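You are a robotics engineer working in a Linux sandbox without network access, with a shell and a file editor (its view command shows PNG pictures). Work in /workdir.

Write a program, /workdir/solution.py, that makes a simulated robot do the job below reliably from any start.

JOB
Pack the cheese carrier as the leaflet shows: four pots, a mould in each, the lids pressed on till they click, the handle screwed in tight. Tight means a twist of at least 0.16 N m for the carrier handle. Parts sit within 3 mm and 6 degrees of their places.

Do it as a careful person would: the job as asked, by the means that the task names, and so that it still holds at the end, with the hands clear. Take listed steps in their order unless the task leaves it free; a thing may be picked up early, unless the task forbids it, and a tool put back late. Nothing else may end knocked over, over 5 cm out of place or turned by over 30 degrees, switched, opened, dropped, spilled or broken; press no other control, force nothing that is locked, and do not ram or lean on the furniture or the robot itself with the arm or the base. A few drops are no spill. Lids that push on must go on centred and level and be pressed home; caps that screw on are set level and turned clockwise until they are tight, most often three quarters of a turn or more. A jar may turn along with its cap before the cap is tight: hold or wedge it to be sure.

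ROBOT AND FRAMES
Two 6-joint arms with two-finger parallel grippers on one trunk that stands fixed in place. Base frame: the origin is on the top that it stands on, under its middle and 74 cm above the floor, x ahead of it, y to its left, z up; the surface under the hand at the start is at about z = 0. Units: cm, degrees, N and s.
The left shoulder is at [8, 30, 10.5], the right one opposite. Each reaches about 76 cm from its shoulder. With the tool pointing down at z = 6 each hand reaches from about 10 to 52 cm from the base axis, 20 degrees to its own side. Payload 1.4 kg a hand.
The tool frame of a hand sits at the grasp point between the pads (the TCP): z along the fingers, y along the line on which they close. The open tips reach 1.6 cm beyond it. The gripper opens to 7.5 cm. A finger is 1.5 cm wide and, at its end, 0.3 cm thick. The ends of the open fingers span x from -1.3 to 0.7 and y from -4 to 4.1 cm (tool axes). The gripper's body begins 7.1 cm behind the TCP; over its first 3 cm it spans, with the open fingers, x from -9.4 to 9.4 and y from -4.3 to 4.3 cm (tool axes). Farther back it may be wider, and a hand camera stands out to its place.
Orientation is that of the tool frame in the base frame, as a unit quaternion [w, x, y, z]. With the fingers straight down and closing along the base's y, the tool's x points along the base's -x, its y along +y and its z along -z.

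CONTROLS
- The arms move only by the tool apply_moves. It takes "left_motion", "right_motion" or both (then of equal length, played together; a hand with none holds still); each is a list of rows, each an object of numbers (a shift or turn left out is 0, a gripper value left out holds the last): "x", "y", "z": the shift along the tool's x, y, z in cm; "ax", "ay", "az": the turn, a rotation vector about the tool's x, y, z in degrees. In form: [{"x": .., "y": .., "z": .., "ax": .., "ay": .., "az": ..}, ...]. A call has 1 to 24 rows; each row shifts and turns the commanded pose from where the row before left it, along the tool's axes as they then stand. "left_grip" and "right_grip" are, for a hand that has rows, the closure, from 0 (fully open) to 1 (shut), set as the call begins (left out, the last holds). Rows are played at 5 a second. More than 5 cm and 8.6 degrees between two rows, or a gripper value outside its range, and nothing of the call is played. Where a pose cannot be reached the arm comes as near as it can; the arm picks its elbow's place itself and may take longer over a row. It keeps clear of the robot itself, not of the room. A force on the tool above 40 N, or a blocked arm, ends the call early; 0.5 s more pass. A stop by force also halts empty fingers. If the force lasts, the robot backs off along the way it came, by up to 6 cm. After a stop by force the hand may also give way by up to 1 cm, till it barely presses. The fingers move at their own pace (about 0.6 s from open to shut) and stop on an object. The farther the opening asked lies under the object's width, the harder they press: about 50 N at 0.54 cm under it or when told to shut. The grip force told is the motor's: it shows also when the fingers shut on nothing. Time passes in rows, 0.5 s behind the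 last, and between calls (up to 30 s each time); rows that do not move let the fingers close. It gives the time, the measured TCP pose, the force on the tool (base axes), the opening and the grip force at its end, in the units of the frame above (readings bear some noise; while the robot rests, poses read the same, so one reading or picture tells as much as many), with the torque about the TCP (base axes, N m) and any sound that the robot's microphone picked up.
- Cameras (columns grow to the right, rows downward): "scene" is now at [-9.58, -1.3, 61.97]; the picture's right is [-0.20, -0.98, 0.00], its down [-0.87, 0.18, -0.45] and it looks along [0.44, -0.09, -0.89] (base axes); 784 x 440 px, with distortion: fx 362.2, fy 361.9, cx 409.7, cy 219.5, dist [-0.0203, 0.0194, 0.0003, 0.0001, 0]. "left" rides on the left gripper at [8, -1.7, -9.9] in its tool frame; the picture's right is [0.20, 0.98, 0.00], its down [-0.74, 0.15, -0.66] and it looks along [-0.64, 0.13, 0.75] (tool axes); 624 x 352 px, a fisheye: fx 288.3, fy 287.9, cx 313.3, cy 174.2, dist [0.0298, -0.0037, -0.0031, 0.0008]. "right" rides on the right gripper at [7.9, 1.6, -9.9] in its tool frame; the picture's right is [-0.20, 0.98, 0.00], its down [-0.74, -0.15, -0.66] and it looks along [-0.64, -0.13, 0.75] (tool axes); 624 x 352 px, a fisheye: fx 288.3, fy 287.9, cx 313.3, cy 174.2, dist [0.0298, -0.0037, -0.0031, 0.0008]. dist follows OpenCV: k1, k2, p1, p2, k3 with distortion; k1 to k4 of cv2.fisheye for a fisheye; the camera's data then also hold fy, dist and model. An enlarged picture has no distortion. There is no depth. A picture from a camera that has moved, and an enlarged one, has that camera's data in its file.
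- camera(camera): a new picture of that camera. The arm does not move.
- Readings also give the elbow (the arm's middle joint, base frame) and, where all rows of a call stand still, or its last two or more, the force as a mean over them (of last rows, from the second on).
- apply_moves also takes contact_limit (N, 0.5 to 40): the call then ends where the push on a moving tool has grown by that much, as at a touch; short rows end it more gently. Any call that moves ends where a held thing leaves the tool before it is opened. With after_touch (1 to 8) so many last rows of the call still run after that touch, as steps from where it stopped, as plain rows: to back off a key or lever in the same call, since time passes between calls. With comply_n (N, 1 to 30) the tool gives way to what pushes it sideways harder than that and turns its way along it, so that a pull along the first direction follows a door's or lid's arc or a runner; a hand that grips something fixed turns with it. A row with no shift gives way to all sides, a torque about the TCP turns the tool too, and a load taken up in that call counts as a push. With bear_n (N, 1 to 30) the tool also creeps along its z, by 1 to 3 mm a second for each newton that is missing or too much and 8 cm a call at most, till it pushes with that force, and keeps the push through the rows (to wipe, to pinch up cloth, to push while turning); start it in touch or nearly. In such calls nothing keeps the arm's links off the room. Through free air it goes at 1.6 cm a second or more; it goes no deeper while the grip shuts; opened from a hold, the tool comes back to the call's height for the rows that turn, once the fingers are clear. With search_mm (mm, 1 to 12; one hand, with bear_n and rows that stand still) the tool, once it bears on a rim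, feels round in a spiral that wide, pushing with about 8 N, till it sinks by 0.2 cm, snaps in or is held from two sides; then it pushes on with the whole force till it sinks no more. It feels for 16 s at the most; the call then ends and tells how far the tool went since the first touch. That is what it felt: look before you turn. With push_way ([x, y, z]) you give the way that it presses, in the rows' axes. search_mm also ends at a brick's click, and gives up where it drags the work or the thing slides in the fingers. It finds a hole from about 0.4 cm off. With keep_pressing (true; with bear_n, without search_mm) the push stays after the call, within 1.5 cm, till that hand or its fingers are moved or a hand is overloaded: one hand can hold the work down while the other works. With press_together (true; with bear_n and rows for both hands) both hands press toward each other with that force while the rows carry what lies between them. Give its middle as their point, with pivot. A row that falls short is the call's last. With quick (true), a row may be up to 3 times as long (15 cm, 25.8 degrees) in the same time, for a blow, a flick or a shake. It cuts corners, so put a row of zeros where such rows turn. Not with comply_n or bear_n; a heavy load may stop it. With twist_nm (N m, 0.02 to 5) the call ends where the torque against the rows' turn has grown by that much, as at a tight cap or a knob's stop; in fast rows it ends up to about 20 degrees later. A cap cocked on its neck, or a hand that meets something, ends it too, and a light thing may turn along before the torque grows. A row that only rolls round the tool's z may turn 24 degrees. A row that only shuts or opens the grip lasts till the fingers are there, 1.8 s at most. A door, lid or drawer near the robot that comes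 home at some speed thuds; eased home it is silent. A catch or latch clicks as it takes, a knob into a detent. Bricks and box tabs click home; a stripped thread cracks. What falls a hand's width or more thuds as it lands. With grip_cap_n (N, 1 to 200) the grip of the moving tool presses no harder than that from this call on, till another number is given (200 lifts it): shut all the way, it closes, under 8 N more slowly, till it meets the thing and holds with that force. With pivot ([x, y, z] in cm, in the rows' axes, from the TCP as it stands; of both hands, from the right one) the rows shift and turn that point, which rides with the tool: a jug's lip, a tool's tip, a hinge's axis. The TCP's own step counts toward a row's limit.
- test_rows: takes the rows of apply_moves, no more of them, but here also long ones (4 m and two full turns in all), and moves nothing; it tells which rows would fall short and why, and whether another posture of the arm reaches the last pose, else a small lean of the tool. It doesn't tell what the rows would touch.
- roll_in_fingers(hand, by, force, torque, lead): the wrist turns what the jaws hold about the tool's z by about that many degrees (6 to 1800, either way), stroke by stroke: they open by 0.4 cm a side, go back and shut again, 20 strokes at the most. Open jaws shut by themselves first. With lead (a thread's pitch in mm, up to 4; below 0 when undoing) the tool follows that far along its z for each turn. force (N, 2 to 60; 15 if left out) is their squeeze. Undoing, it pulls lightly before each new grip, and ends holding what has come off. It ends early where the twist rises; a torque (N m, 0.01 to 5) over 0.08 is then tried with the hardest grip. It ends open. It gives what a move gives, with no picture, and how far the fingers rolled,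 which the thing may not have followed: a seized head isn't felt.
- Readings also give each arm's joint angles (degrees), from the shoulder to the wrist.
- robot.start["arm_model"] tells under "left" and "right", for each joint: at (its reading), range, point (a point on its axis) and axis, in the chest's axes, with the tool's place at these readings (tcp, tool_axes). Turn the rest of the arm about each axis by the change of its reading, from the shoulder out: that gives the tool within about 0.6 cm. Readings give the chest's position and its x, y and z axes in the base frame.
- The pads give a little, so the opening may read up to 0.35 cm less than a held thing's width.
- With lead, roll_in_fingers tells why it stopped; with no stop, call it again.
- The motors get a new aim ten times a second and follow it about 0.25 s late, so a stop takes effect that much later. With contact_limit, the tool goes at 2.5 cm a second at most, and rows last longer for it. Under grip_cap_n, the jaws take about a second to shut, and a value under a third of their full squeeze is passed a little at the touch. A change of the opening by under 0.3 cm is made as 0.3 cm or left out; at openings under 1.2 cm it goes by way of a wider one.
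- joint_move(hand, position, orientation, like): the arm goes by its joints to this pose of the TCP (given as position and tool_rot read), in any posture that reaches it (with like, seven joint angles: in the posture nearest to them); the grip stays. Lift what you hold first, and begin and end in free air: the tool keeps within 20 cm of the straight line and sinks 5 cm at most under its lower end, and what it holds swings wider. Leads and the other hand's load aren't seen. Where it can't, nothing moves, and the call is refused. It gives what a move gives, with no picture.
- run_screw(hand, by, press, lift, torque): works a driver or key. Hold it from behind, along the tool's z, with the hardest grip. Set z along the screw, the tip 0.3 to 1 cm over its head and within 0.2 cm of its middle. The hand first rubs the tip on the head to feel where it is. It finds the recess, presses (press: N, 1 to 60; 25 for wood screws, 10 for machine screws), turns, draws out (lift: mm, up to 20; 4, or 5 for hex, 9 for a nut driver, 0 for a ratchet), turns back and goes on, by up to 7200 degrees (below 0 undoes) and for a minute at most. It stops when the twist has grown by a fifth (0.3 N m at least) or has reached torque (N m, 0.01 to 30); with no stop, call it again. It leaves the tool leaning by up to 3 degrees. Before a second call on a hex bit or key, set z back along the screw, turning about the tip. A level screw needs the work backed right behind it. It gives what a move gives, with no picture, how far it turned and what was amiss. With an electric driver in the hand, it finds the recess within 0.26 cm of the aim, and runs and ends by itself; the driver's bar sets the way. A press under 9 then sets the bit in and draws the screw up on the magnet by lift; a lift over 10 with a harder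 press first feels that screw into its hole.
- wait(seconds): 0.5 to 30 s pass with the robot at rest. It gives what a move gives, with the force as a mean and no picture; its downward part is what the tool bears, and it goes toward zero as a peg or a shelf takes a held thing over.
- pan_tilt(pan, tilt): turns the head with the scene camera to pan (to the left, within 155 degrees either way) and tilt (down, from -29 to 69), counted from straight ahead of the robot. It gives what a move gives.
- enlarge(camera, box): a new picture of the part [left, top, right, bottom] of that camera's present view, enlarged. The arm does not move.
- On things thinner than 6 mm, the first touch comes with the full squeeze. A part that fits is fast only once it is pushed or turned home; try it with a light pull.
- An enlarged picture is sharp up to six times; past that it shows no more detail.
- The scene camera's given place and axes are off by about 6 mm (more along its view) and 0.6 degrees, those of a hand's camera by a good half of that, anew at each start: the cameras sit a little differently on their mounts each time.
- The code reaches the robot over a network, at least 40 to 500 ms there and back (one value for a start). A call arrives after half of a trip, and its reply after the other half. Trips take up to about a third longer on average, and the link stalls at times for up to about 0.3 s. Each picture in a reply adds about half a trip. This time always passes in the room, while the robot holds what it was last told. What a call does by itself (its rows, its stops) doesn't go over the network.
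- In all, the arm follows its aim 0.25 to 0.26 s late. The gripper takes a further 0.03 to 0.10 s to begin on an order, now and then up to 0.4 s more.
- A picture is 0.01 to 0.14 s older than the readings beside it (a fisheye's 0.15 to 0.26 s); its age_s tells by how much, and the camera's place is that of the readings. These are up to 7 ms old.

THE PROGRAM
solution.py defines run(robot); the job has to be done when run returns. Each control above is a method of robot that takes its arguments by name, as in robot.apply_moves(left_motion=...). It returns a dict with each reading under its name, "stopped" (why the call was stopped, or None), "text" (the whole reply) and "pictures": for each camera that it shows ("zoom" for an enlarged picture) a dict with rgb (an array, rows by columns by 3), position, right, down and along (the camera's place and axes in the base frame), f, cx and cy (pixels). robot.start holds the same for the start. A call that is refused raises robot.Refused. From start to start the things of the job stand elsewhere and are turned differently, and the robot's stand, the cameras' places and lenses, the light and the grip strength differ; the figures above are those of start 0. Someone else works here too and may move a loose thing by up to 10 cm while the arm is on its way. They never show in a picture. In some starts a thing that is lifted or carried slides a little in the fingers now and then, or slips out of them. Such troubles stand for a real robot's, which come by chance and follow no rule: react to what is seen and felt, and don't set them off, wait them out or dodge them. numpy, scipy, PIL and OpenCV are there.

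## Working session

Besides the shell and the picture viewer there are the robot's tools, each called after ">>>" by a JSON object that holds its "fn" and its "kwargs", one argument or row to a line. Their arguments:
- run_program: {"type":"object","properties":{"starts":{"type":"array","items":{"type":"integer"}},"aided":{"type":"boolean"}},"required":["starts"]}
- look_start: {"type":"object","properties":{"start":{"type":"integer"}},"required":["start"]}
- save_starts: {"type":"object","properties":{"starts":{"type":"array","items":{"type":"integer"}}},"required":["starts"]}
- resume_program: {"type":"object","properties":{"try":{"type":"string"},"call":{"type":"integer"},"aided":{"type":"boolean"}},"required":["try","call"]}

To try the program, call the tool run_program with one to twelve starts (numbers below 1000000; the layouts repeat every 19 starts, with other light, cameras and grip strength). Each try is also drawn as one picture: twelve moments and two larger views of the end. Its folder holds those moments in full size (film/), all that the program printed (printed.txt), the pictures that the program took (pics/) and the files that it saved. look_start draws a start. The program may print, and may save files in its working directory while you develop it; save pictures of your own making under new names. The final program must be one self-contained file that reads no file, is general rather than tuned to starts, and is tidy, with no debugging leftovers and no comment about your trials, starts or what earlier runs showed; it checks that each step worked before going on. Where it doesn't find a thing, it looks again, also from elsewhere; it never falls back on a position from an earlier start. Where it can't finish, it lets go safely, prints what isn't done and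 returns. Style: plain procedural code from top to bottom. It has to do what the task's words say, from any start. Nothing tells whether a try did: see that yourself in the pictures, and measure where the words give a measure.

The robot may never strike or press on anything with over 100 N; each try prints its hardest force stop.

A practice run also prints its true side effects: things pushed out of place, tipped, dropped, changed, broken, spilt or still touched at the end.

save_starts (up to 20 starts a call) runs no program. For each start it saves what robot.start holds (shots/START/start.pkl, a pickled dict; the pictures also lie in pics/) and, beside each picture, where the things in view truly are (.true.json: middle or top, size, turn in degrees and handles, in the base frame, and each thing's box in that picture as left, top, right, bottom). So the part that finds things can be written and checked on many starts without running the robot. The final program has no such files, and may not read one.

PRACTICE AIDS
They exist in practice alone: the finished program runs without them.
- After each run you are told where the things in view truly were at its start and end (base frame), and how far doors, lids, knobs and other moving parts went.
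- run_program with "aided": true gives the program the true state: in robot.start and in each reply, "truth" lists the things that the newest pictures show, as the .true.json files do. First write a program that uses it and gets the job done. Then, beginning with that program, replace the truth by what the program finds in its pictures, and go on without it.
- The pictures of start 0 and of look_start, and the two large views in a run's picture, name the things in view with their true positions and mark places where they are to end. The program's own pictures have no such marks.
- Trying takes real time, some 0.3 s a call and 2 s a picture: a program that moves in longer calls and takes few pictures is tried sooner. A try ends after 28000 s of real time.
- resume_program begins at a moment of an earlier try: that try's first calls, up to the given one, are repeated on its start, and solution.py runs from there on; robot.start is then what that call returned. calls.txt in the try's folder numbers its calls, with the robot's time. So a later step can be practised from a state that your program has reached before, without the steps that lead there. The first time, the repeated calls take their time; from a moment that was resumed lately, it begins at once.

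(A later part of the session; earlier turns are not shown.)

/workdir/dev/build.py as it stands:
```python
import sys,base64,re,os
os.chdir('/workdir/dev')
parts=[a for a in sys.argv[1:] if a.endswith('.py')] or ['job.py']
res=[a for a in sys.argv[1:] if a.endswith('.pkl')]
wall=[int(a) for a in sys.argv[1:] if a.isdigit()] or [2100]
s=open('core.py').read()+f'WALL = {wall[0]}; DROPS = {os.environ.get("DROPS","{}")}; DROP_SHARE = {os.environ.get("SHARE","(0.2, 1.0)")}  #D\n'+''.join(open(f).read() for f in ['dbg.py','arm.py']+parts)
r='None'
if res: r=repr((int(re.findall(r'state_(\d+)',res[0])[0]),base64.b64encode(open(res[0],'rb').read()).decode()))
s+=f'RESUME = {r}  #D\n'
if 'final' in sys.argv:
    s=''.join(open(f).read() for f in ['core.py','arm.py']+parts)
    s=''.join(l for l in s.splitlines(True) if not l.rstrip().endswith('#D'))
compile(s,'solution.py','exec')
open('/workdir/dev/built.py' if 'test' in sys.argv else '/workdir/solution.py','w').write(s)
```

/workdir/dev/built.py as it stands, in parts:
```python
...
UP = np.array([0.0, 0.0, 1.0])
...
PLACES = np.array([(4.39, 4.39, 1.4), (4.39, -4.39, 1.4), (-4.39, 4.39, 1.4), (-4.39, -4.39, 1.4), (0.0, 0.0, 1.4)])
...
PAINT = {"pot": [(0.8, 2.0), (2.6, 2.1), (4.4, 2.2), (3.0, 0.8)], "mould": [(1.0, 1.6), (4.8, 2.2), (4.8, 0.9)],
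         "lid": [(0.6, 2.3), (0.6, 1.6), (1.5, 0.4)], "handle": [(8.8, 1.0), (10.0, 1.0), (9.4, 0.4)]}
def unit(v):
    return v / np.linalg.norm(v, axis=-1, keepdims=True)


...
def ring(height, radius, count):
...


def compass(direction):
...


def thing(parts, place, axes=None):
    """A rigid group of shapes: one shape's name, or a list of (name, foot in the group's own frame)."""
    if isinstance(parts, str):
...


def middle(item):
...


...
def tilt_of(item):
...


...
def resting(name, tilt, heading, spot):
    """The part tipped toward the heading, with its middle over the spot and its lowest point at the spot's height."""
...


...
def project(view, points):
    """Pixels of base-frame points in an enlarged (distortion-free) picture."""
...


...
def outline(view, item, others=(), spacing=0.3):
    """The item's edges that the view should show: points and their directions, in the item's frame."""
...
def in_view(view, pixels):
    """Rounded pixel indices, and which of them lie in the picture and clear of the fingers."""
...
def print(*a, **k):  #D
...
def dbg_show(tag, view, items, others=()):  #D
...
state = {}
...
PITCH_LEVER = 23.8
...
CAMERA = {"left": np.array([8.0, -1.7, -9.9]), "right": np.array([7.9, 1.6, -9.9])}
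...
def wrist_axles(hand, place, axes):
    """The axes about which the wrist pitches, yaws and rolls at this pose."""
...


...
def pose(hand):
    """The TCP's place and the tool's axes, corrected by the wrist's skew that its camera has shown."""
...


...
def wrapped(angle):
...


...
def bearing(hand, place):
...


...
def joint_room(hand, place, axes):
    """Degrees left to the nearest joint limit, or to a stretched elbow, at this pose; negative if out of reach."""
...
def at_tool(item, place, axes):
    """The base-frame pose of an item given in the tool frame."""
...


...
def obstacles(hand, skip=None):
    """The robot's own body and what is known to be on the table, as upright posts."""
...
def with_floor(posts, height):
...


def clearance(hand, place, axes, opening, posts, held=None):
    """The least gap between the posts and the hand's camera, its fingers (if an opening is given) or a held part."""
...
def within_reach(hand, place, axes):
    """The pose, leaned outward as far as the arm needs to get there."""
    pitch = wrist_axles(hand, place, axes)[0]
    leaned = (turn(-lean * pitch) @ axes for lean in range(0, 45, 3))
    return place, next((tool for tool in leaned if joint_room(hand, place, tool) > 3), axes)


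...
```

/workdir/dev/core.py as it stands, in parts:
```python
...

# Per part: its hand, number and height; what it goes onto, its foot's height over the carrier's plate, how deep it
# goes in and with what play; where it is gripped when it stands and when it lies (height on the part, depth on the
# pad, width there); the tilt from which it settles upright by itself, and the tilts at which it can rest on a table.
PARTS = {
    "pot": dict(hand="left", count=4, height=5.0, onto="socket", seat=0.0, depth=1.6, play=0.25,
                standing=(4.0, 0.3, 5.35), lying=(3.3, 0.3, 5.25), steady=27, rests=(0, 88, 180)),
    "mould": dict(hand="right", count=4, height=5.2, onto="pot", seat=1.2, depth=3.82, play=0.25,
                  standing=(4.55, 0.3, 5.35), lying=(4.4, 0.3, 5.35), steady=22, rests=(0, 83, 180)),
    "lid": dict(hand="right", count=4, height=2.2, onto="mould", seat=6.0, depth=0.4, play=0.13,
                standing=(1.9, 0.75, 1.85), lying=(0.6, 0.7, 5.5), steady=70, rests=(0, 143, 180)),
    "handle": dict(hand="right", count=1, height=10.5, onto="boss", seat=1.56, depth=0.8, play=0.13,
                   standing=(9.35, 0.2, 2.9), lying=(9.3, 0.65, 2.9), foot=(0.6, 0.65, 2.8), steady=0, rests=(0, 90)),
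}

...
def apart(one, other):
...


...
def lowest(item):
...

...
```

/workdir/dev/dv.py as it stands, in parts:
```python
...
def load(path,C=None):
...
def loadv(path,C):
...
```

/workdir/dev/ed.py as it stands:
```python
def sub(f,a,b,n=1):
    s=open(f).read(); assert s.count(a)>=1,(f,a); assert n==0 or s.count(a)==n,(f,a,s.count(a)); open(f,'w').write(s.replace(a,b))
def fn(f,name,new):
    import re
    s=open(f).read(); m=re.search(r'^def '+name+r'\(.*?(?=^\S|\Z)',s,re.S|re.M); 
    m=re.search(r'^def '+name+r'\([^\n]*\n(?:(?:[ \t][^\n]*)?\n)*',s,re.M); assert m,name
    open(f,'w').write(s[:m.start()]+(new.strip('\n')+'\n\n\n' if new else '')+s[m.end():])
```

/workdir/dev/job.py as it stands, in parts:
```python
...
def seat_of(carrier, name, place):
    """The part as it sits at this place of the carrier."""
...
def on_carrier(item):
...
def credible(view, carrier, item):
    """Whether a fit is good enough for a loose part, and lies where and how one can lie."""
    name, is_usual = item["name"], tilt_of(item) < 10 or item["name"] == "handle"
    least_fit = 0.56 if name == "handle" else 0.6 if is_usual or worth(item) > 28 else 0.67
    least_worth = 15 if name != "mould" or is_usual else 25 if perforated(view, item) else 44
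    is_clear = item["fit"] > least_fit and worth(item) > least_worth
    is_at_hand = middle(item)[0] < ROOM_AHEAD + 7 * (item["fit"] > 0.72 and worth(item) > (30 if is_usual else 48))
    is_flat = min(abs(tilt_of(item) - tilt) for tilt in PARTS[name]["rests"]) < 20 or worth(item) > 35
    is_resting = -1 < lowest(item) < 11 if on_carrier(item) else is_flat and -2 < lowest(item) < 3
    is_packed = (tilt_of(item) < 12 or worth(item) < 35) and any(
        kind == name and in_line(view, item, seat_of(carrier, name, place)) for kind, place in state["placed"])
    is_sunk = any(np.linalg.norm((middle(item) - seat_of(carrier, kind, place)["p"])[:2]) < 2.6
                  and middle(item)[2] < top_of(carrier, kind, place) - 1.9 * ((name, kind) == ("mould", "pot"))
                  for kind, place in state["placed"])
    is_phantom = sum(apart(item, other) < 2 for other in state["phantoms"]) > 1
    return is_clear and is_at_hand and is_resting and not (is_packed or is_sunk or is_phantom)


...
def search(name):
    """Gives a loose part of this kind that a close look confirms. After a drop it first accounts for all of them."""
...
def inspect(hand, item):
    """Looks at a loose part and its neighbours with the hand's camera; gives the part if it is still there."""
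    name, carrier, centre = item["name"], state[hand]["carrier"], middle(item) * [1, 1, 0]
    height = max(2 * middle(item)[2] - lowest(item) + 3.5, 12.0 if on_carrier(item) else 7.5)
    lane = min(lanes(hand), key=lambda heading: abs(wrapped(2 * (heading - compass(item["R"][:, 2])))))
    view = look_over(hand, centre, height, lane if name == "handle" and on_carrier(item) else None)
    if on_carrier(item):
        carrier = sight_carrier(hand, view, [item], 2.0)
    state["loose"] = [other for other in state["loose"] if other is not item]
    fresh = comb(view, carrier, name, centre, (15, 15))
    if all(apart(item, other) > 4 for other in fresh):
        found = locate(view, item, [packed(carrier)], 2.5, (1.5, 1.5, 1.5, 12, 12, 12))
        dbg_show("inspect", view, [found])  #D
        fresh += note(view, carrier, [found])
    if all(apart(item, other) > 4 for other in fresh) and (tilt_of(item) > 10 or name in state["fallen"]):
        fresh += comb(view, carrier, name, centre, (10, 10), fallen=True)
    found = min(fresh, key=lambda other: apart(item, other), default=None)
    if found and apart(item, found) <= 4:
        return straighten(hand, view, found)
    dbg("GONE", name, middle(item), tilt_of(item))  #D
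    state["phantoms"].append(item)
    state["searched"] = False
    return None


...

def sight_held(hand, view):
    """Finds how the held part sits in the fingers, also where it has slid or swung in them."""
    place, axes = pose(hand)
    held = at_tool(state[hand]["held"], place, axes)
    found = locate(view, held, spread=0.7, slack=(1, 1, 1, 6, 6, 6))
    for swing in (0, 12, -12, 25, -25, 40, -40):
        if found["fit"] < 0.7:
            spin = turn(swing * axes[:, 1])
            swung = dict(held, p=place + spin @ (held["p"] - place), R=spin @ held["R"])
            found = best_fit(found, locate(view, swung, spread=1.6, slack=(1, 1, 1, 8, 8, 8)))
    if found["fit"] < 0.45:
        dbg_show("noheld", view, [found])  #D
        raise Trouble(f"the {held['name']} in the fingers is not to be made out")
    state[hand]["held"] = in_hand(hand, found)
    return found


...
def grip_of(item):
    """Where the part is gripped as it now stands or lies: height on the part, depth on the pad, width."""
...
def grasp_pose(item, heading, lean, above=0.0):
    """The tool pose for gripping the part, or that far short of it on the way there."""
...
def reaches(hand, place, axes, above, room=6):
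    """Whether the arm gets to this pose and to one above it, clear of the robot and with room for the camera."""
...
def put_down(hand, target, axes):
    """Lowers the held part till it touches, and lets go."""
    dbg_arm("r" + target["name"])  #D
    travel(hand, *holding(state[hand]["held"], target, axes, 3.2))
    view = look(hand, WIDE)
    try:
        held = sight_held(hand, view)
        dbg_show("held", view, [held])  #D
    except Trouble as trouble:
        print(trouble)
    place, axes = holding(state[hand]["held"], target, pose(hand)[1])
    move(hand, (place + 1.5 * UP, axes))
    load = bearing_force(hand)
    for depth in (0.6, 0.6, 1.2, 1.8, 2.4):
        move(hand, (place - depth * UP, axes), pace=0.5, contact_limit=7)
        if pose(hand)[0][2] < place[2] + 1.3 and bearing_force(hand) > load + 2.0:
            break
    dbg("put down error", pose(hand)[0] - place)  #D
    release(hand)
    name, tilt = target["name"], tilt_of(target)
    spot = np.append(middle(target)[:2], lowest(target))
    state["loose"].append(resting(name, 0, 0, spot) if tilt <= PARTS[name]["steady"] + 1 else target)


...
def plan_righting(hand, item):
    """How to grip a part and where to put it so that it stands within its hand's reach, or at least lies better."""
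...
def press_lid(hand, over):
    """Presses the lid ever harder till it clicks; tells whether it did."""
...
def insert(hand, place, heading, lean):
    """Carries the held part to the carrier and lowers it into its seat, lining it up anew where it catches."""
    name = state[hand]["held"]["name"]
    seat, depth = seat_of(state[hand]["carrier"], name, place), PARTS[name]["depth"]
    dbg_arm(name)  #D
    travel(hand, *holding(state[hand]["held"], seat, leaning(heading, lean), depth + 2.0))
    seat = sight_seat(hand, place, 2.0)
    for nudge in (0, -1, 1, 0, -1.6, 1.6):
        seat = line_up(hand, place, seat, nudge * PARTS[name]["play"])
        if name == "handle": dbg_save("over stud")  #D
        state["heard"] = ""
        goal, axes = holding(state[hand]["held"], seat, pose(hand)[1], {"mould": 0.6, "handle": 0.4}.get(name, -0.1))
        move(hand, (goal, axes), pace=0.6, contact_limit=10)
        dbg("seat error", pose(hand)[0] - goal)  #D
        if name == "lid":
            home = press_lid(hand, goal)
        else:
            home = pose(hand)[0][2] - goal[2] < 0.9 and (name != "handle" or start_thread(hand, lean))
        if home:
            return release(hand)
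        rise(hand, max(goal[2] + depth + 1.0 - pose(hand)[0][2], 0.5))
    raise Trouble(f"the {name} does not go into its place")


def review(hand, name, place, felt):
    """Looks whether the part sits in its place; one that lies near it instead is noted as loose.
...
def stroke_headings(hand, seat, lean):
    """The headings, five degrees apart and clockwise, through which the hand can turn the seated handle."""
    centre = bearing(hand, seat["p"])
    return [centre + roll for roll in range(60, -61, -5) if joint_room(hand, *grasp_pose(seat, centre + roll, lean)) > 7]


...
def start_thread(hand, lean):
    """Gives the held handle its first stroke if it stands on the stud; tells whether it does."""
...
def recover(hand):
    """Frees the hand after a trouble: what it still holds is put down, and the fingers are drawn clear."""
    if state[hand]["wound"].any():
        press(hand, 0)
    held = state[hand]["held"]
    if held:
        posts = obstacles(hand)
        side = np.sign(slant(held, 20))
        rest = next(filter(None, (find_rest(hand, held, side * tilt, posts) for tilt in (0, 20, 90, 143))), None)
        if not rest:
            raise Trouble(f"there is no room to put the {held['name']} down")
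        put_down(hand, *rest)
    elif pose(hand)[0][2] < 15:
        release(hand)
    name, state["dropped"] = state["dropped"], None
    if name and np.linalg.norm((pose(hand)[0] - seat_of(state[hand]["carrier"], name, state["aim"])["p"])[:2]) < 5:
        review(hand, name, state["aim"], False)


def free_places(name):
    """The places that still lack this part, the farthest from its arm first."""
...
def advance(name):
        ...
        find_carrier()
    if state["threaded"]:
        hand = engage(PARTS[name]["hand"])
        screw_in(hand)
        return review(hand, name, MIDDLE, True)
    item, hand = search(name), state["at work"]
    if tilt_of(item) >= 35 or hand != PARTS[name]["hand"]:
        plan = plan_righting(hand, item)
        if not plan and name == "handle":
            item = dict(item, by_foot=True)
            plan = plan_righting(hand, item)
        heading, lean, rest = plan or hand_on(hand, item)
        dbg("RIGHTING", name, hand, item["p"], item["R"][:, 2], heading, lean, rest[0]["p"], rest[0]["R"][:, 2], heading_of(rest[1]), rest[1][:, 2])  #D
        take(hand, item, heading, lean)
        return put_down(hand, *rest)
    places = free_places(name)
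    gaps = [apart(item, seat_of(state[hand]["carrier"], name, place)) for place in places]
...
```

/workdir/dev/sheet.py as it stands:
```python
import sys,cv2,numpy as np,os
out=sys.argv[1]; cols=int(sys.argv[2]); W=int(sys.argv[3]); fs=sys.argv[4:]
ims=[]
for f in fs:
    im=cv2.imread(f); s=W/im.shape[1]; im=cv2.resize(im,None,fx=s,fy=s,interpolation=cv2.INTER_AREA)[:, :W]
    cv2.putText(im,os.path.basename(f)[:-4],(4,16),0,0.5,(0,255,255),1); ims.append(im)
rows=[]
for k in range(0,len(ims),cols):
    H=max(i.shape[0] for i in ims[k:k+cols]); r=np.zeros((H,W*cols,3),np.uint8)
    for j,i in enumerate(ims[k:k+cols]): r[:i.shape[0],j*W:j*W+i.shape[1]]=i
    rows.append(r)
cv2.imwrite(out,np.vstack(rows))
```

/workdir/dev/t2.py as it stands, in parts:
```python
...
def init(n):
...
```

```bash
cd /workdir/runs/020_start304; python ../../dev/sheet.py /tmp/s.png 2 760 v170_seat.jpg v188_seat.jpg v206_seat.jpg v237_seat.jpg; grep -A14 "v237 seat" log.txt | cut -c1-150; cd ..; grep -h "seat error" 020_start3*/log.txt | wc -l; for s in 020_start3*; do echo $s $(grep -B2 "press error 7" $s/log.txt | grep "seat error" | sed 's/.*\[//; s/\]//' | awk '{printf "%s ",$3}'); done
```

```text
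    v237 seat [38.41 -2.76  8.95] [-0.01  0.02  1.  ] fit 0.89/89; [33.9  -7.16  0.54] [0. 0. 1.] fit 0.64/470
    below off [ 0.06  0.15 -0.15] 0.66
    hover error [-0.11  0.03 -0.04] [-0.29  0.92]
#238 t=367.0 w=1296  right_motion=1 -> [38.24, -2.74, 10.53] F [0.9, 1.3, 0.3] T [0.0, 0.03, -0.03] w 1.7 33.0  
#239 t=368.0 w=1301  right_motion=1 -> [38.3, -2.87, 10.59] F [0.5, 0.8, 0.0] T [0.01, 0.0, 0.0] w 1.7 32.2  
#240 t=369.0 w=1306  right_motion=1 -> [38.35, -2.92, 10.64] F [-1.1, -1.2, -2.2] T [-0.01, -0.03, -0.03] w 1.7 33.3  
#241 t=369.9 w=1309  right_motion=1 -> [38.46, -2.76, 10.95] F [-0.4, -0.3, -1.0] T [-0.02, 0.03, 0.03] w 1.7 32.8  
    mouth error [0.07 0.07 0.25]
#242 t=371.1 w=1314  right_motion=2 contact_limit=10 -> [38.43, -2.85, 10.29] F [-0.2, -0.6, 3.4] T [0.03, -0.1, -0.02] w 1.7 32.8  
    seat error [ 0.04 -0.02  0.39]
#243 t=372.7 w=1323  right_motion=4 -> [38.34, -2.85, 10.14] F [-3.4, -1.8, 5.9] T [0.06, -0.11, 0.04] w 1.7 33.0  
    press error 7 [-0.04 -0.02  0.23]
#244 t=374.3 w=1333  right_motion=4 -> [38.41, -2.93, 10.06] F [-2.0, -0.5, 12.5] T [0.07, -0.14, -0.01] w 1.7 32.1  
    press error 14 [ 0.03 -0.1   0.14]
#245 t=375.9 w=1342  right_motion=4 -> [38.32, -2.95, 9.92] F [-1.6, -1.1, 18.8] T [0.11, -0.18, -0.01] w 1.7 33.1  {'heard': 'snap'}
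158
020_start300 0.47 0.24 0.26 0.17
020_start301 0.31 0.31 0.36 0.37
020_start302 0.15 0.27 0.17 0.24
020_start303 0.2 0.3 0.19 0.25
020_start304 0.68 0.71 0.77 0.39 0.31 0.2 0.26
020_start305 0.3 0.26 0.11 0.15
020_start306 0.28 0.28 0.16 0.28
020_start307 0.26 0.22 0.24 0.35
020_start308 0.27 0.31 0.21 0.27
020_start309 0.36 0.28 0.39 0.28
020_start310 0.31 0.39 0.25 0.27
020_start311 0.35 0.29 0.23 0.32
```

View /tmp/s.png

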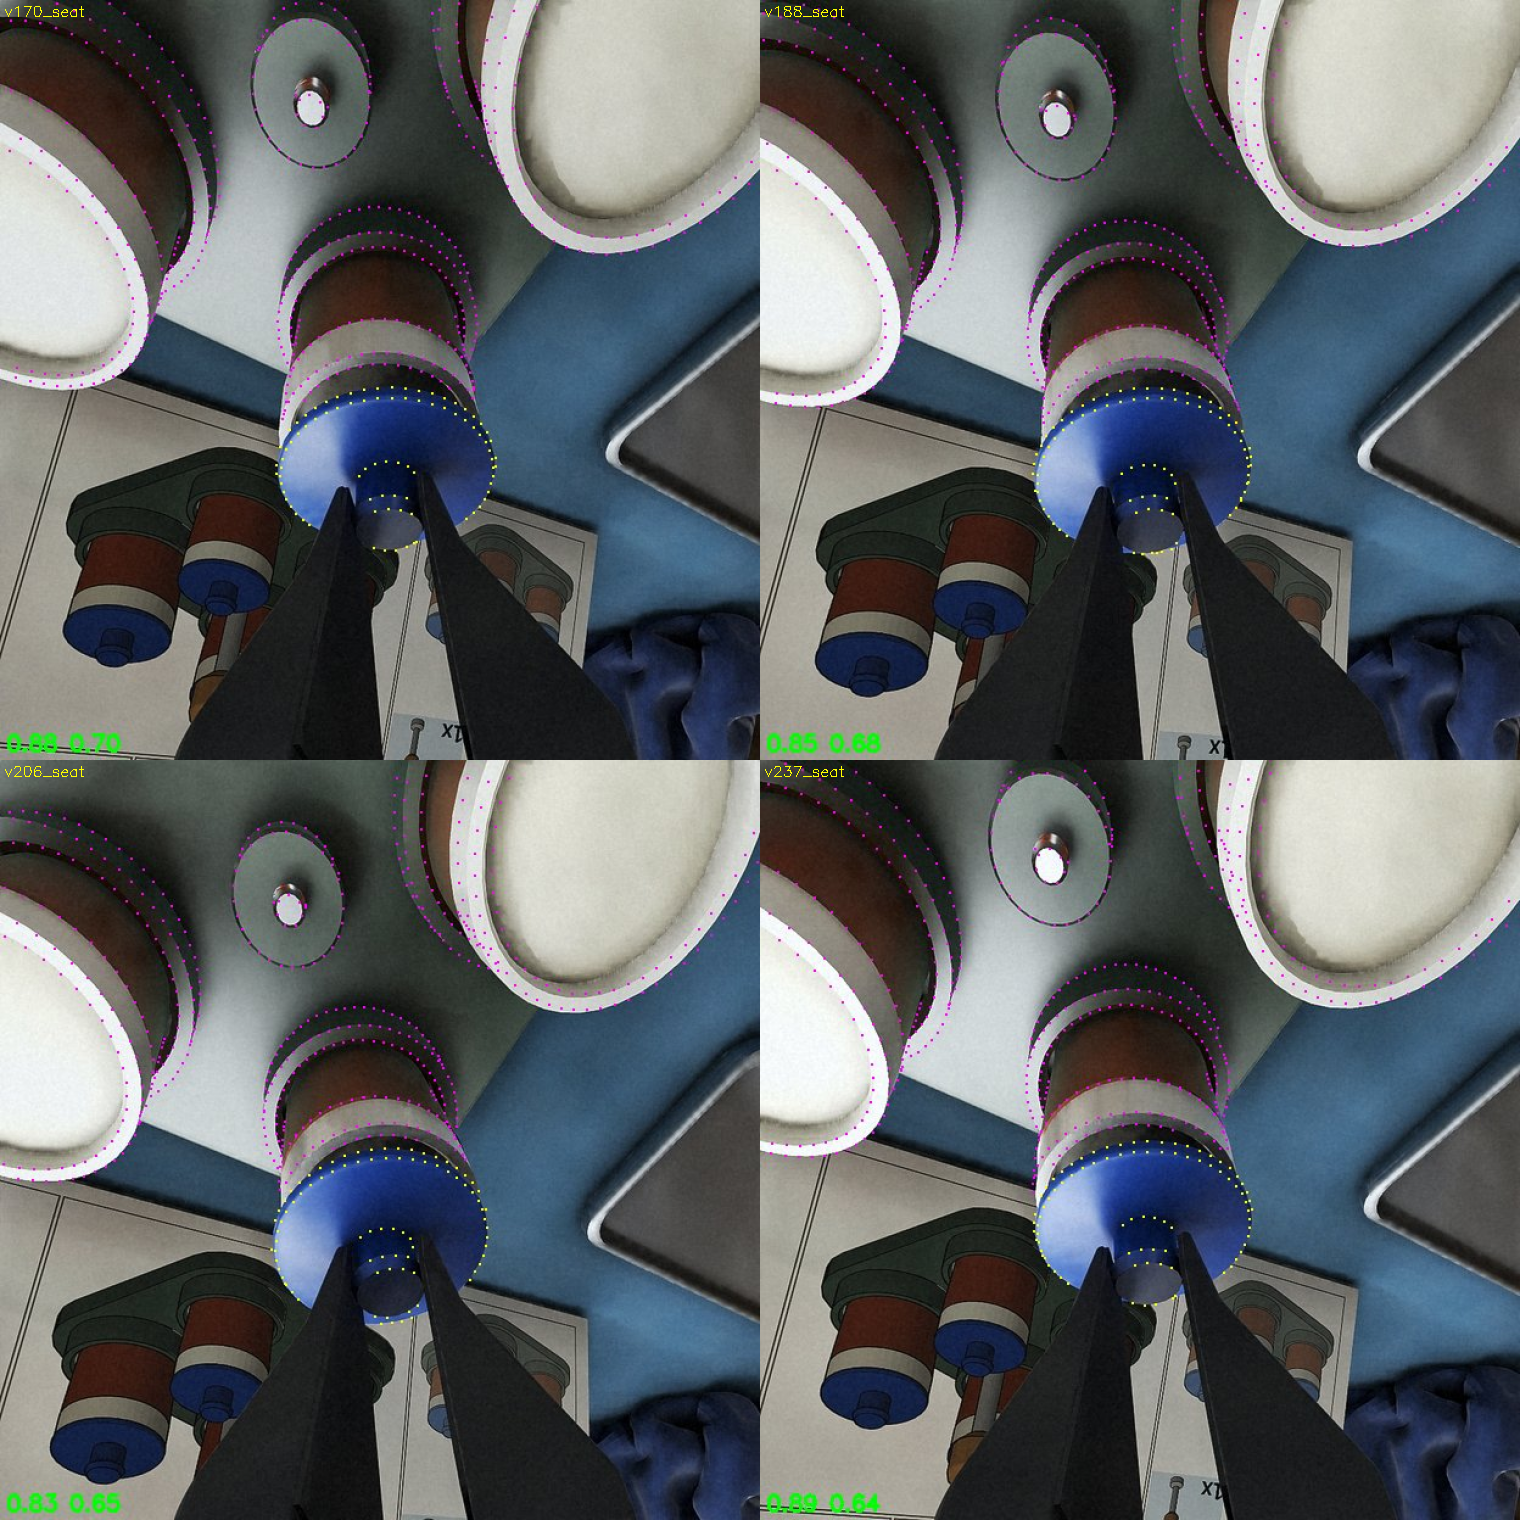

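```bash
cd /workdir/dev; cat > lidstat.py <<'E'
import sys,re,glob,numpy as np
R=[]
for f in sorted(glob.glob('../runs/01[3-9]_start*/log.txt')+glob.glob('../runs/02*_start*/log.txt')):
    cur=None; se=None
    for l in open(f):
        v=lambda: np.array(re.search(r'\[(.*)\]',l).group(1).split(),float)
        if 'seat error' in l: se=v()
        if 'press error 7' in l: cur=dict(f=f.split('/')[-2],se=se,p=[v()],click=False); R.append(cur)
        elif 'press error' in l: cur['p'].append(v())
        if 'snap' in l and cur: cur['click']=True
print(len(R),sum(r['click'] for r in R))
print(np.percentile([r['se'][2] for r in R if r['click']],[0,5,50,95,99,100]).round(2),np.percentile([r['p'][0][2] for r in R if r['click']],[0,5,50,95,99,100]).round(2))
for r in R:
    if not r['click'] or r['se'][2]>0.45: print(r['f'],r['click'],r['se'],[round(p[2],2) for p in r['p']])
E
python lidstat.py | sed 's/np.float64//g'
```

```text
123 120
[0.06 0.12 0.26 0.42 0.46 0.47] [-0.13 -0.01  0.13  0.27  0.31  0.37]
018_start236 True [0.06 0.12 0.46] [(0.16), (0.06), (-0.13)]
020_start300 True [0.02 0.01 0.47] [(0.27), (0.09), (-0.15)]
020_start304 False [ 0.18 -0.07  0.68] [(0.48), (0.32), (0.25), (0.07), (-0.54)]
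020_start304 False [0.19 0.1  0.71] [(0.62), (0.48), (0.27), (0.15), (-0.44)]
020_start304 False [ 0.02 -0.02  0.77] [(0.63), (0.45), (0.34), (0.11), (-0.33)]
```

```bash
cd /workdir/dev; for f in core arm job; do cp $f.py ${f}_c7.py; done; cat t21.py; cat > t23.py <<'E'
import built as S, numpy as np, pickle, signal
from dv import *
signal.alarm(0)
v,items,_=loadv('../runs/020_start311/v252_inspect.pkl',S)
it=items[0]; m=S.middle(it); foot=np.array([8,-30.]); out=np.append(S.unit(m[:2]-foot),0)
print(m, v['position'], v['rgb'].shape)
for short in (2.5,1,0,-0.5,-1,-2):
    row=[]
    for h in range(0,360,30):
        t=S.resting('handle',90,h,m*[1,1,0]+[0,0,.7]+out*(short-2.5))
        P,_=S.outline(v,t); a=S.in_view(v,S.project(v,P@t['R'].T+t['p']))[2].mean()
        K=np.vstack([S.ring(*c,16) for c in S.PAINT['handle']])@t['R'].T+t['p']; b=S.in_view(v,S.project(v,K))[2].mean()
        row.append('%3.0f/%3.0f'%(100*a,100*b))
    print(short,' '.join(row))
E
python build.py test; python t23.py
```

```text
from t2 import *
import glob
init(11)
for f in ['018_start258/v409_inspect','017_start236/v323_fallen_handle']:
    f='../runs/'+f+'.pkl'; d=pickle.load(open(f,'rb')); v,items,_=loadv(f,S); it=items[0]
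    st=pickle.load(open(sorted(glob.glob(f.rsplit('/',1)[0]+'/state_4*.pkl'))[0],'rb')); car=st['right']['carrier']
    S.state.update(placed=d['placed'],loose=[],carrier=car)
    for h in S.SIDE: S.state[h]['carrier']=car
    S.state['right']['spots']=st['right']['spots']
    print(car['p'],S.lanes('right'))
    for hd in S.lanes('right'):
      for tg,z in ((car['p'],17),(S.middle(it),12)):
        spot=np.append(tg[:2],z)-S.turn([0,0,hd])@[z-9.5,1.6,0]; print('  ',round(hd),z,next((l for l in (0,5,-5,10,-10,15,20,25,30,35) if S.joint_room('right',spot,S.leaning(hd,l))>8),None),end='')
    print()
    for h in S.SIDE:
      for bf in (False,True):
        print('     ',[(round(a),b) for a,b in S.lying_grasps(h,dict(it,by_foot=bf),S.obstacles(h,it))])
        p=S.plan_righting(h,dict(it,by_foot=bf)); print(h,bf,p and (round(p[0]),p[1],S.middle(p[2][0]),round(S.tilt_of(p[2][0])),round(S.heading_of(p[2][1])),p[2][1][:,2]))
BEGAN 11:53:04
[ 23.97 -25.33   2.22] [ 13.82 -26.45  17.57] (624, 624, 3)
2.5 100/100 100/100  88/ 75  84/ 12  93/ 77 100/100 100/100 100/100  80/100  74/100  91/100 100/100
1 100/100 100/100  89/ 77  96/ 48  98/100 100/100 100/100 100/100  81/100  87/100 100/100 100/100
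0 100/100 100/100  92/ 83  97/ 92 100/100 100/100 100/100 100/100  81/100  91/100 100/100 100/100
-0.5 100/100 100/100  92/ 83  97/100 100/100 100/100 100/100 100/100  88/100  93/100 100/100 100/100
-1 100/100 100/100  94/ 92  98/100 100/100 100/100 100/100 100/100  92/100 100/100 100/100 100/100
-2 100/100 100/100  96/ 98 100/100 100/100 100/100 100/100 100/100  96/100 100/100 100/100 100/100
```

```bash
cd /workdir/dev; python - <<'E'
from ed import *
sub('core.py','''# Per part: its hand, number and height; what it goes onto, its foot's height over the carrier's plate, how deep it
# goes in and with what play; where it is gripped when it stands and when it lies (height on the part, depth on the
# pad, width there); the tilt from which it settles upright by itself, and the tilts at which it can rest on a table.''',
'''# Per part: its hand, number and height; what it goes onto, its foot's height over the carrier's plate, how deep it
# goes in and with what play; where it is gripped when it stands, when it lies, and by its foot where only that end is
# free (height on the part, depth on the pad, width there); the tilt from which it settles upright by itself, and the
# tilts at which it can rest on a table.''')
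sub('core.py','''standing=(4.0, 0.3, 5.35), lying=(3.3, 0.3, 5.25), steady=27, rests=(0, 88, 180)),''',
'''standing=(4.0, 0.3, 5.35), lying=(3.3, 0.3, 5.25), foot=(1.2, 0.3, 5.05),
                steady=27, rests=(0, 88, 180)),''')
sub('core.py','''standing=(4.55, 0.3, 5.35), lying=(4.4, 0.3, 5.35), steady=22, rests=(0, 83, 180)),''',
'''standing=(4.55, 0.3, 5.35), lying=(4.4, 0.3, 5.35), foot=(1.5, 0.3, 4.3),
                  steady=22, rests=(0, 83, 180)),''')
sub('core.py','''standing=(1.9, 0.75, 1.85), lying=(0.6, 0.7, 5.5), steady=70, rests=(0, 143, 180)),''',
'''standing=(1.9, 0.75, 1.85), lying=(0.6, 0.7, 5.5),
                steady=70, rests=(0, 143, 180)),''')
sub('core.py','''foot=(0.6, 0.65, 2.8), steady=0, rests=(0, 90)),''','''foot=(0.6, 0.65, 2.8),
                   steady=0, rests=(0, 90)),''')
sub('job.py','''        if not plan and name == "handle":''','''        if not plan and "foot" in PARTS[name]:''')
sub('job.py','''    is_phantom = sum(apart(item, other) < 2 for other in state["phantoms"]) > 1
    return is_clear and is_at_hand and is_resting and not (is_packed or is_sunk or is_phantom)
''','''    return is_clear and is_at_hand and is_resting and not (is_packed or is_sunk) and misses(item) < 3


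def misses(item):
    """How often a fit at this spot has not held."""
    return sum(apart(item, other) < 2 for other in state["phantoms"])
''')
sub('job.py','''    """Looks at a loose part and its neighbours with the hand's camera; gives the part if it is still there."""
    name, carrier, centre = item["name"], state[hand]["carrier"], middle(item) * [1, 1, 0]
    height = max(2 * middle(item)[2] - lowest(item) + 3.5, 12.0 if on_carrier(item) else 7.5)
''','''    """Looks at a loose part and its neighbours with the hand's camera; gives the part if it is still there.

    It looks from higher up at a long part, whose ends the fingers would hide, and where a look has missed before."""
    name, carrier, centre = item["name"], state[hand]["carrier"], middle(item) * [1, 1, 0]
    least = 12.0 if on_carrier(item) else 11.0 if name == "handle" else 7.5
    height = max(2 * middle(item)[2] - lowest(item) + 3.5, least) + 3 * min(misses(item), 2)
''')
sub('job.py','''    for nudge in (0, -1, 1, 0, -1.6, 1.6):''','''    for nudge, most_short in ((0, 0.58), (-1, 0.58), (1, 0.58), (0, 0.9), (-1.6, 0.9), (1.6, 0.9)):''')
sub('job.py','''        if name == "lid":
            home = press_lid(hand, goal)
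        else:
            home = pose(hand)[0][2] - goal[2] < 0.9 and (name != "handle" or start_thread(hand, lean))''',
'''        short = pose(hand)[0][2] - goal[2]
        if name == "lid":
            home = short < most_short and press_lid(hand, goal)
        else:
            home = short < 0.9 and (name != "handle" or start_thread(hand, lean))''')
E
python build.py test; cd ../runs/019_start251; grep -nE "Trouble|inspect" log.txt | head -8 | cut -c1-150; ls state_* | tr '\n' ' '
```

```text
28:Trouble: the pot slipped out of the fingers
53:    v31 inspect [ 38.7  -14.4    3.46] [-0.64  0.47  0.61] fit 0.71/129
123:    v70 inspect [47.02 18.06  0.69] [-0.9  -0.44  0.08] fit 0.31/158
335:Trouble: the mould slipped out of the fingers
384:    v215 inspect [ 29.64 -23.19   3.92] [ 0.75 -0.65  0.1 ] fit 0.90/109
385:Trouble: the right hand can't get at the mould
396:    v221 inspect [ 29.71 -23.19   3.89] [ 0.75 -0.65  0.1 ] fit 0.90/107
397:Trouble: the right hand can't get at the mould
state_111.pkl state_130.pkl state_156.pkl state_17.pkl state_177.pkl state_187.pkl state_215.pkl state_221.pkl state_281.pkl state_319.pkl state_359.pkl state_401.pkl state_44.pkl state_441.pkl state_68.pkl state_91.pkl 
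```

```bash
cd /workdir/dev; cat > t24.py <<'E'
from t2 import *
init(4)
st=pickle.load(open('../runs/019_start251/state_215.pkl','rb')); S.state.update(st)
v,items,_=loadv('../runs/019_start251/v215_inspect.pkl',S); it=items[0]
S.state['loose']=[o for o in S.state['loose']]; print(S.state['right']['carrier']['p'],S.compass(S.state['right']['carrier']['R'][:,0]),S.middle(it),S.lowest(it),S.state['placed'],[(o['name'],S.middle(o)) for o in S.state['loose']])
posts=S.with_floor(S.obstacles('right',it),min(S.lowest(it),1))
for bf in (False,True):
    i=dict(it,by_foot=bf); t=S.compass(it['R'][:,2])
    for hd in (t,t+180):
        print(bf,round(hd),[(l,round(S.clearance('right',*S.grasp_pose(i,hd,l),S.grip_of(i)[2]+1.2,posts),1),round(S.clearance('right',*S.grasp_pose(i,hd,l),None,posts),1),S.reaches('right',*S.grasp_pose(i,hd,l),4.0)) for l in (-25,-10,0,20,40)])
    p=S.plan_righting('right',i); print(p and (round(p[0]),p[1],S.middle(p[2][0]),round(S.tilt_of(p[2][0]))))
E
python t24.py | sed 's/np.float64//g; s/np.True_/T/g; s/np.False_/F/g'; python sheet.py /tmp/s.png 1 700 ../runs/019_start251/v215_inspect.jpg
```

```text
BEGAN 11:53:42
[ 32.29 -16.28   0.35] -0.5241820732598604 [ 31.59 -24.88   4.18] 1.6355306506459502 [('pot', 1), ('pot', 3), ('pot', 0), ('pot', 2), ('mould', 0), ('mould', 1)] [('lid', array([ 30.41, -47.39,   2.24])), ('lid', array([ 30.51, -55.85,   1.99])), ('lid', array([ 24.49, -39.48,   1.92])), ('lid', array([ 31.51, -31.41,   0.95])), ('mould', array([ 39.8 , -55.48,   3.41]))]
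False -41 [(-25, -0.2, 7.8, False), (-10, -0.3, 7.4, True), (0, -0.4, 6.3, True), (20, -0.8, 3.1, True), (40, -0.9, 1.2, True)]
False 139 [(-25, -0.7, 9.2, True), (-10, -0.8, 9.4, False), (0, -0.9, 9.6, False), (20, -0.8, 8.6, False), (40, -0.6, 4.3, False)]
None
True -41 [(-25, -0.9, 8.1, True), (-10, -0.4, 7.3, True), (0, -0.2, 6.1, True), (20, 0.2, 3.7, True), (40, 0.3, 2.0, True)]
True 139 [(-25, -0.6, 8.6, True), (-10, 0.3, 8.1, True), (0, 0.2, 7.9, False), (20, -0.5, 8.1, False), (40, -1.1, 4.0, False)]
(139, -10, array([ 39.8 , -38.87,   3.58]), 90)
```

View /tmp/s.png

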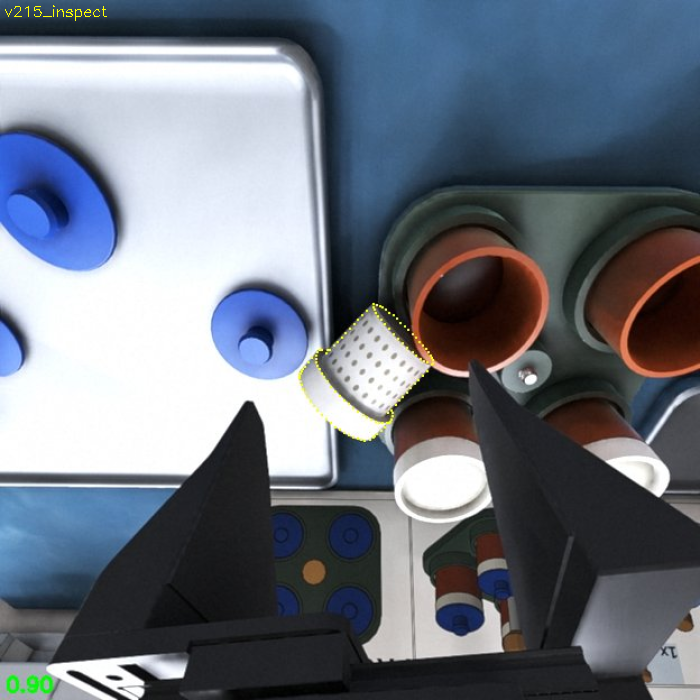

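```bash
cd /workdir/dev; python - <<'E'
from ed import *
sub('job.py','''    name, state["dropped"] = state["dropped"], None
    if name and np.linalg.norm((pose(hand)[0] - seat_of(state[hand]["carrier"], name, state["aim"])["p"])[:2]) < 5:
        review(hand, name, state["aim"], False)''','''    name, place, state["dropped"] = state["dropped"], state["aim"], None
    if name and place in free_places(name):
        if np.linalg.norm((pose(hand)[0] - seat_of(state[hand]["carrier"], name, place)["p"])[:2]) < 5:
            review(hand, name, place, False)''')
E
python build.py final test; python lint.py built.py; awk 'length>120{print FILENAME":"FNR": "$0}' built.py
```

```text
unused local held in put_down
unused globals {'run'}
long lines [53, 421, 756, 1115, 1303, 1310]
built.py:53:     "boss": {"rims": [(1.56, 1.33), (0.0, 1.38), (2.33, 0.3)], "walls": [(0.0, 1.38, 1.56, 1.38), (1.56, 0.38, 2.3, 0.38)]},
built.py:421:     return np.radians(state[hand]["skew"][0]) * PITCH_LEVER * np.cross(wrist_axles(hand, place, axes)[0], axes[:, 2] + UP)
built.py:756:     return thing(name, carrier["p"] + carrier["R"] @ (PLACES[place] + (PARTS[name]["seat"] if name in PARTS else 0) * UP))
built.py:1115:     """A free spot where the hand can put the held part down with this tilt: gives the part there and the tool's axes."""
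built.py:1303:     return [centre + roll for roll in range(60, -61, -5) if joint_room(hand, *grasp_pose(seat, centre + roll, lean)) > 7]
built.py:1310:         return abs(wrapped(4 * (compass(place + axes @ CAMERA[hand] - seat["p"]) - compass(state[hand]["carrier"]["R"][:, 0]))))
```

```bash
cd /workdir/dev; python - <<'E'
from ed import *
sub('core.py','''    "boss": {"rims": [(1.56, 1.33), (0.0, 1.38), (2.33, 0.3)], "walls": [(0.0, 1.38, 1.56, 1.38), (1.56, 0.38, 2.3, 0.38)]},''',
'''    "boss": {"rims": [(1.56, 1.33), (0.0, 1.38), (2.33, 0.3)],
             "walls": [(0.0, 1.38, 1.56, 1.38), (1.56, 0.38, 2.3, 0.38)]},''')
sub('arm.py','''    return np.radians(state[hand]["skew"][0]) * PITCH_LEVER * np.cross(wrist_axles(hand, place, axes)[0], axes[:, 2] + UP)''',
'''    pitch = wrist_axles(hand, place, axes)[0]
    return np.radians(state[hand]["skew"][0]) * PITCH_LEVER * np.cross(pitch, axes[:, 2] + UP)''')
sub('job.py','''    return thing(name, carrier["p"] + carrier["R"] @ (PLACES[place] + (PARTS[name]["seat"] if name in PARTS else 0) * UP))''',
'''    height = PARTS[name]["seat"] if name in PARTS else 0
    return thing(name, carrier["p"] + carrier["R"] @ (PLACES[place] + height * UP))''')
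sub('job.py','''    """A free spot where the hand can put the held part down with this tilt: gives the part there and the tool's axes."""''',
'''    """A free spot for putting the held part down with this tilt: gives the part there, and the tool's axes."""''')
sub('job.py','''    centre = bearing(hand, seat["p"])
    return [centre + roll for roll in range(60, -61, -5) if joint_room(hand, *grasp_pose(seat, centre + roll, lean)) > 7]''',
'''    headings = bearing(hand, seat["p"]) + np.arange(60, -61, -5)
    return [heading for heading in headings if joint_room(hand, *grasp_pose(seat, heading, lean)) > 7]''')
sub('job.py','''        return abs(wrapped(4 * (compass(place + axes @ CAMERA[hand] - seat["p"]) - compass(state[hand]["carrier"]["R"][:, 0]))))''',
'''        side = compass(place + axes @ CAMERA[hand] - seat["p"])
        return abs(wrapped(4 * (side - compass(state[hand]["carrier"]["R"][:, 0]))))''')
sub('job.py','''        held = sight_held(hand, view)
        dbg_show("held", view, [held])  #D
    except''','''        sight_held(hand, view)
        dbg_show("held", view, [at_tool(state[hand]["held"], *pose(hand))])  #D
    except''')
E
python build.py final test; python lint.py built.py; python build.py 4200; grep -n "^WALL" ../solution.py
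```

```text
unused globals {'run'}
long lines []
367:WALL = 4200; DROPS = {}; DROP_SHARE = (0.2, 1.0)  #D
```

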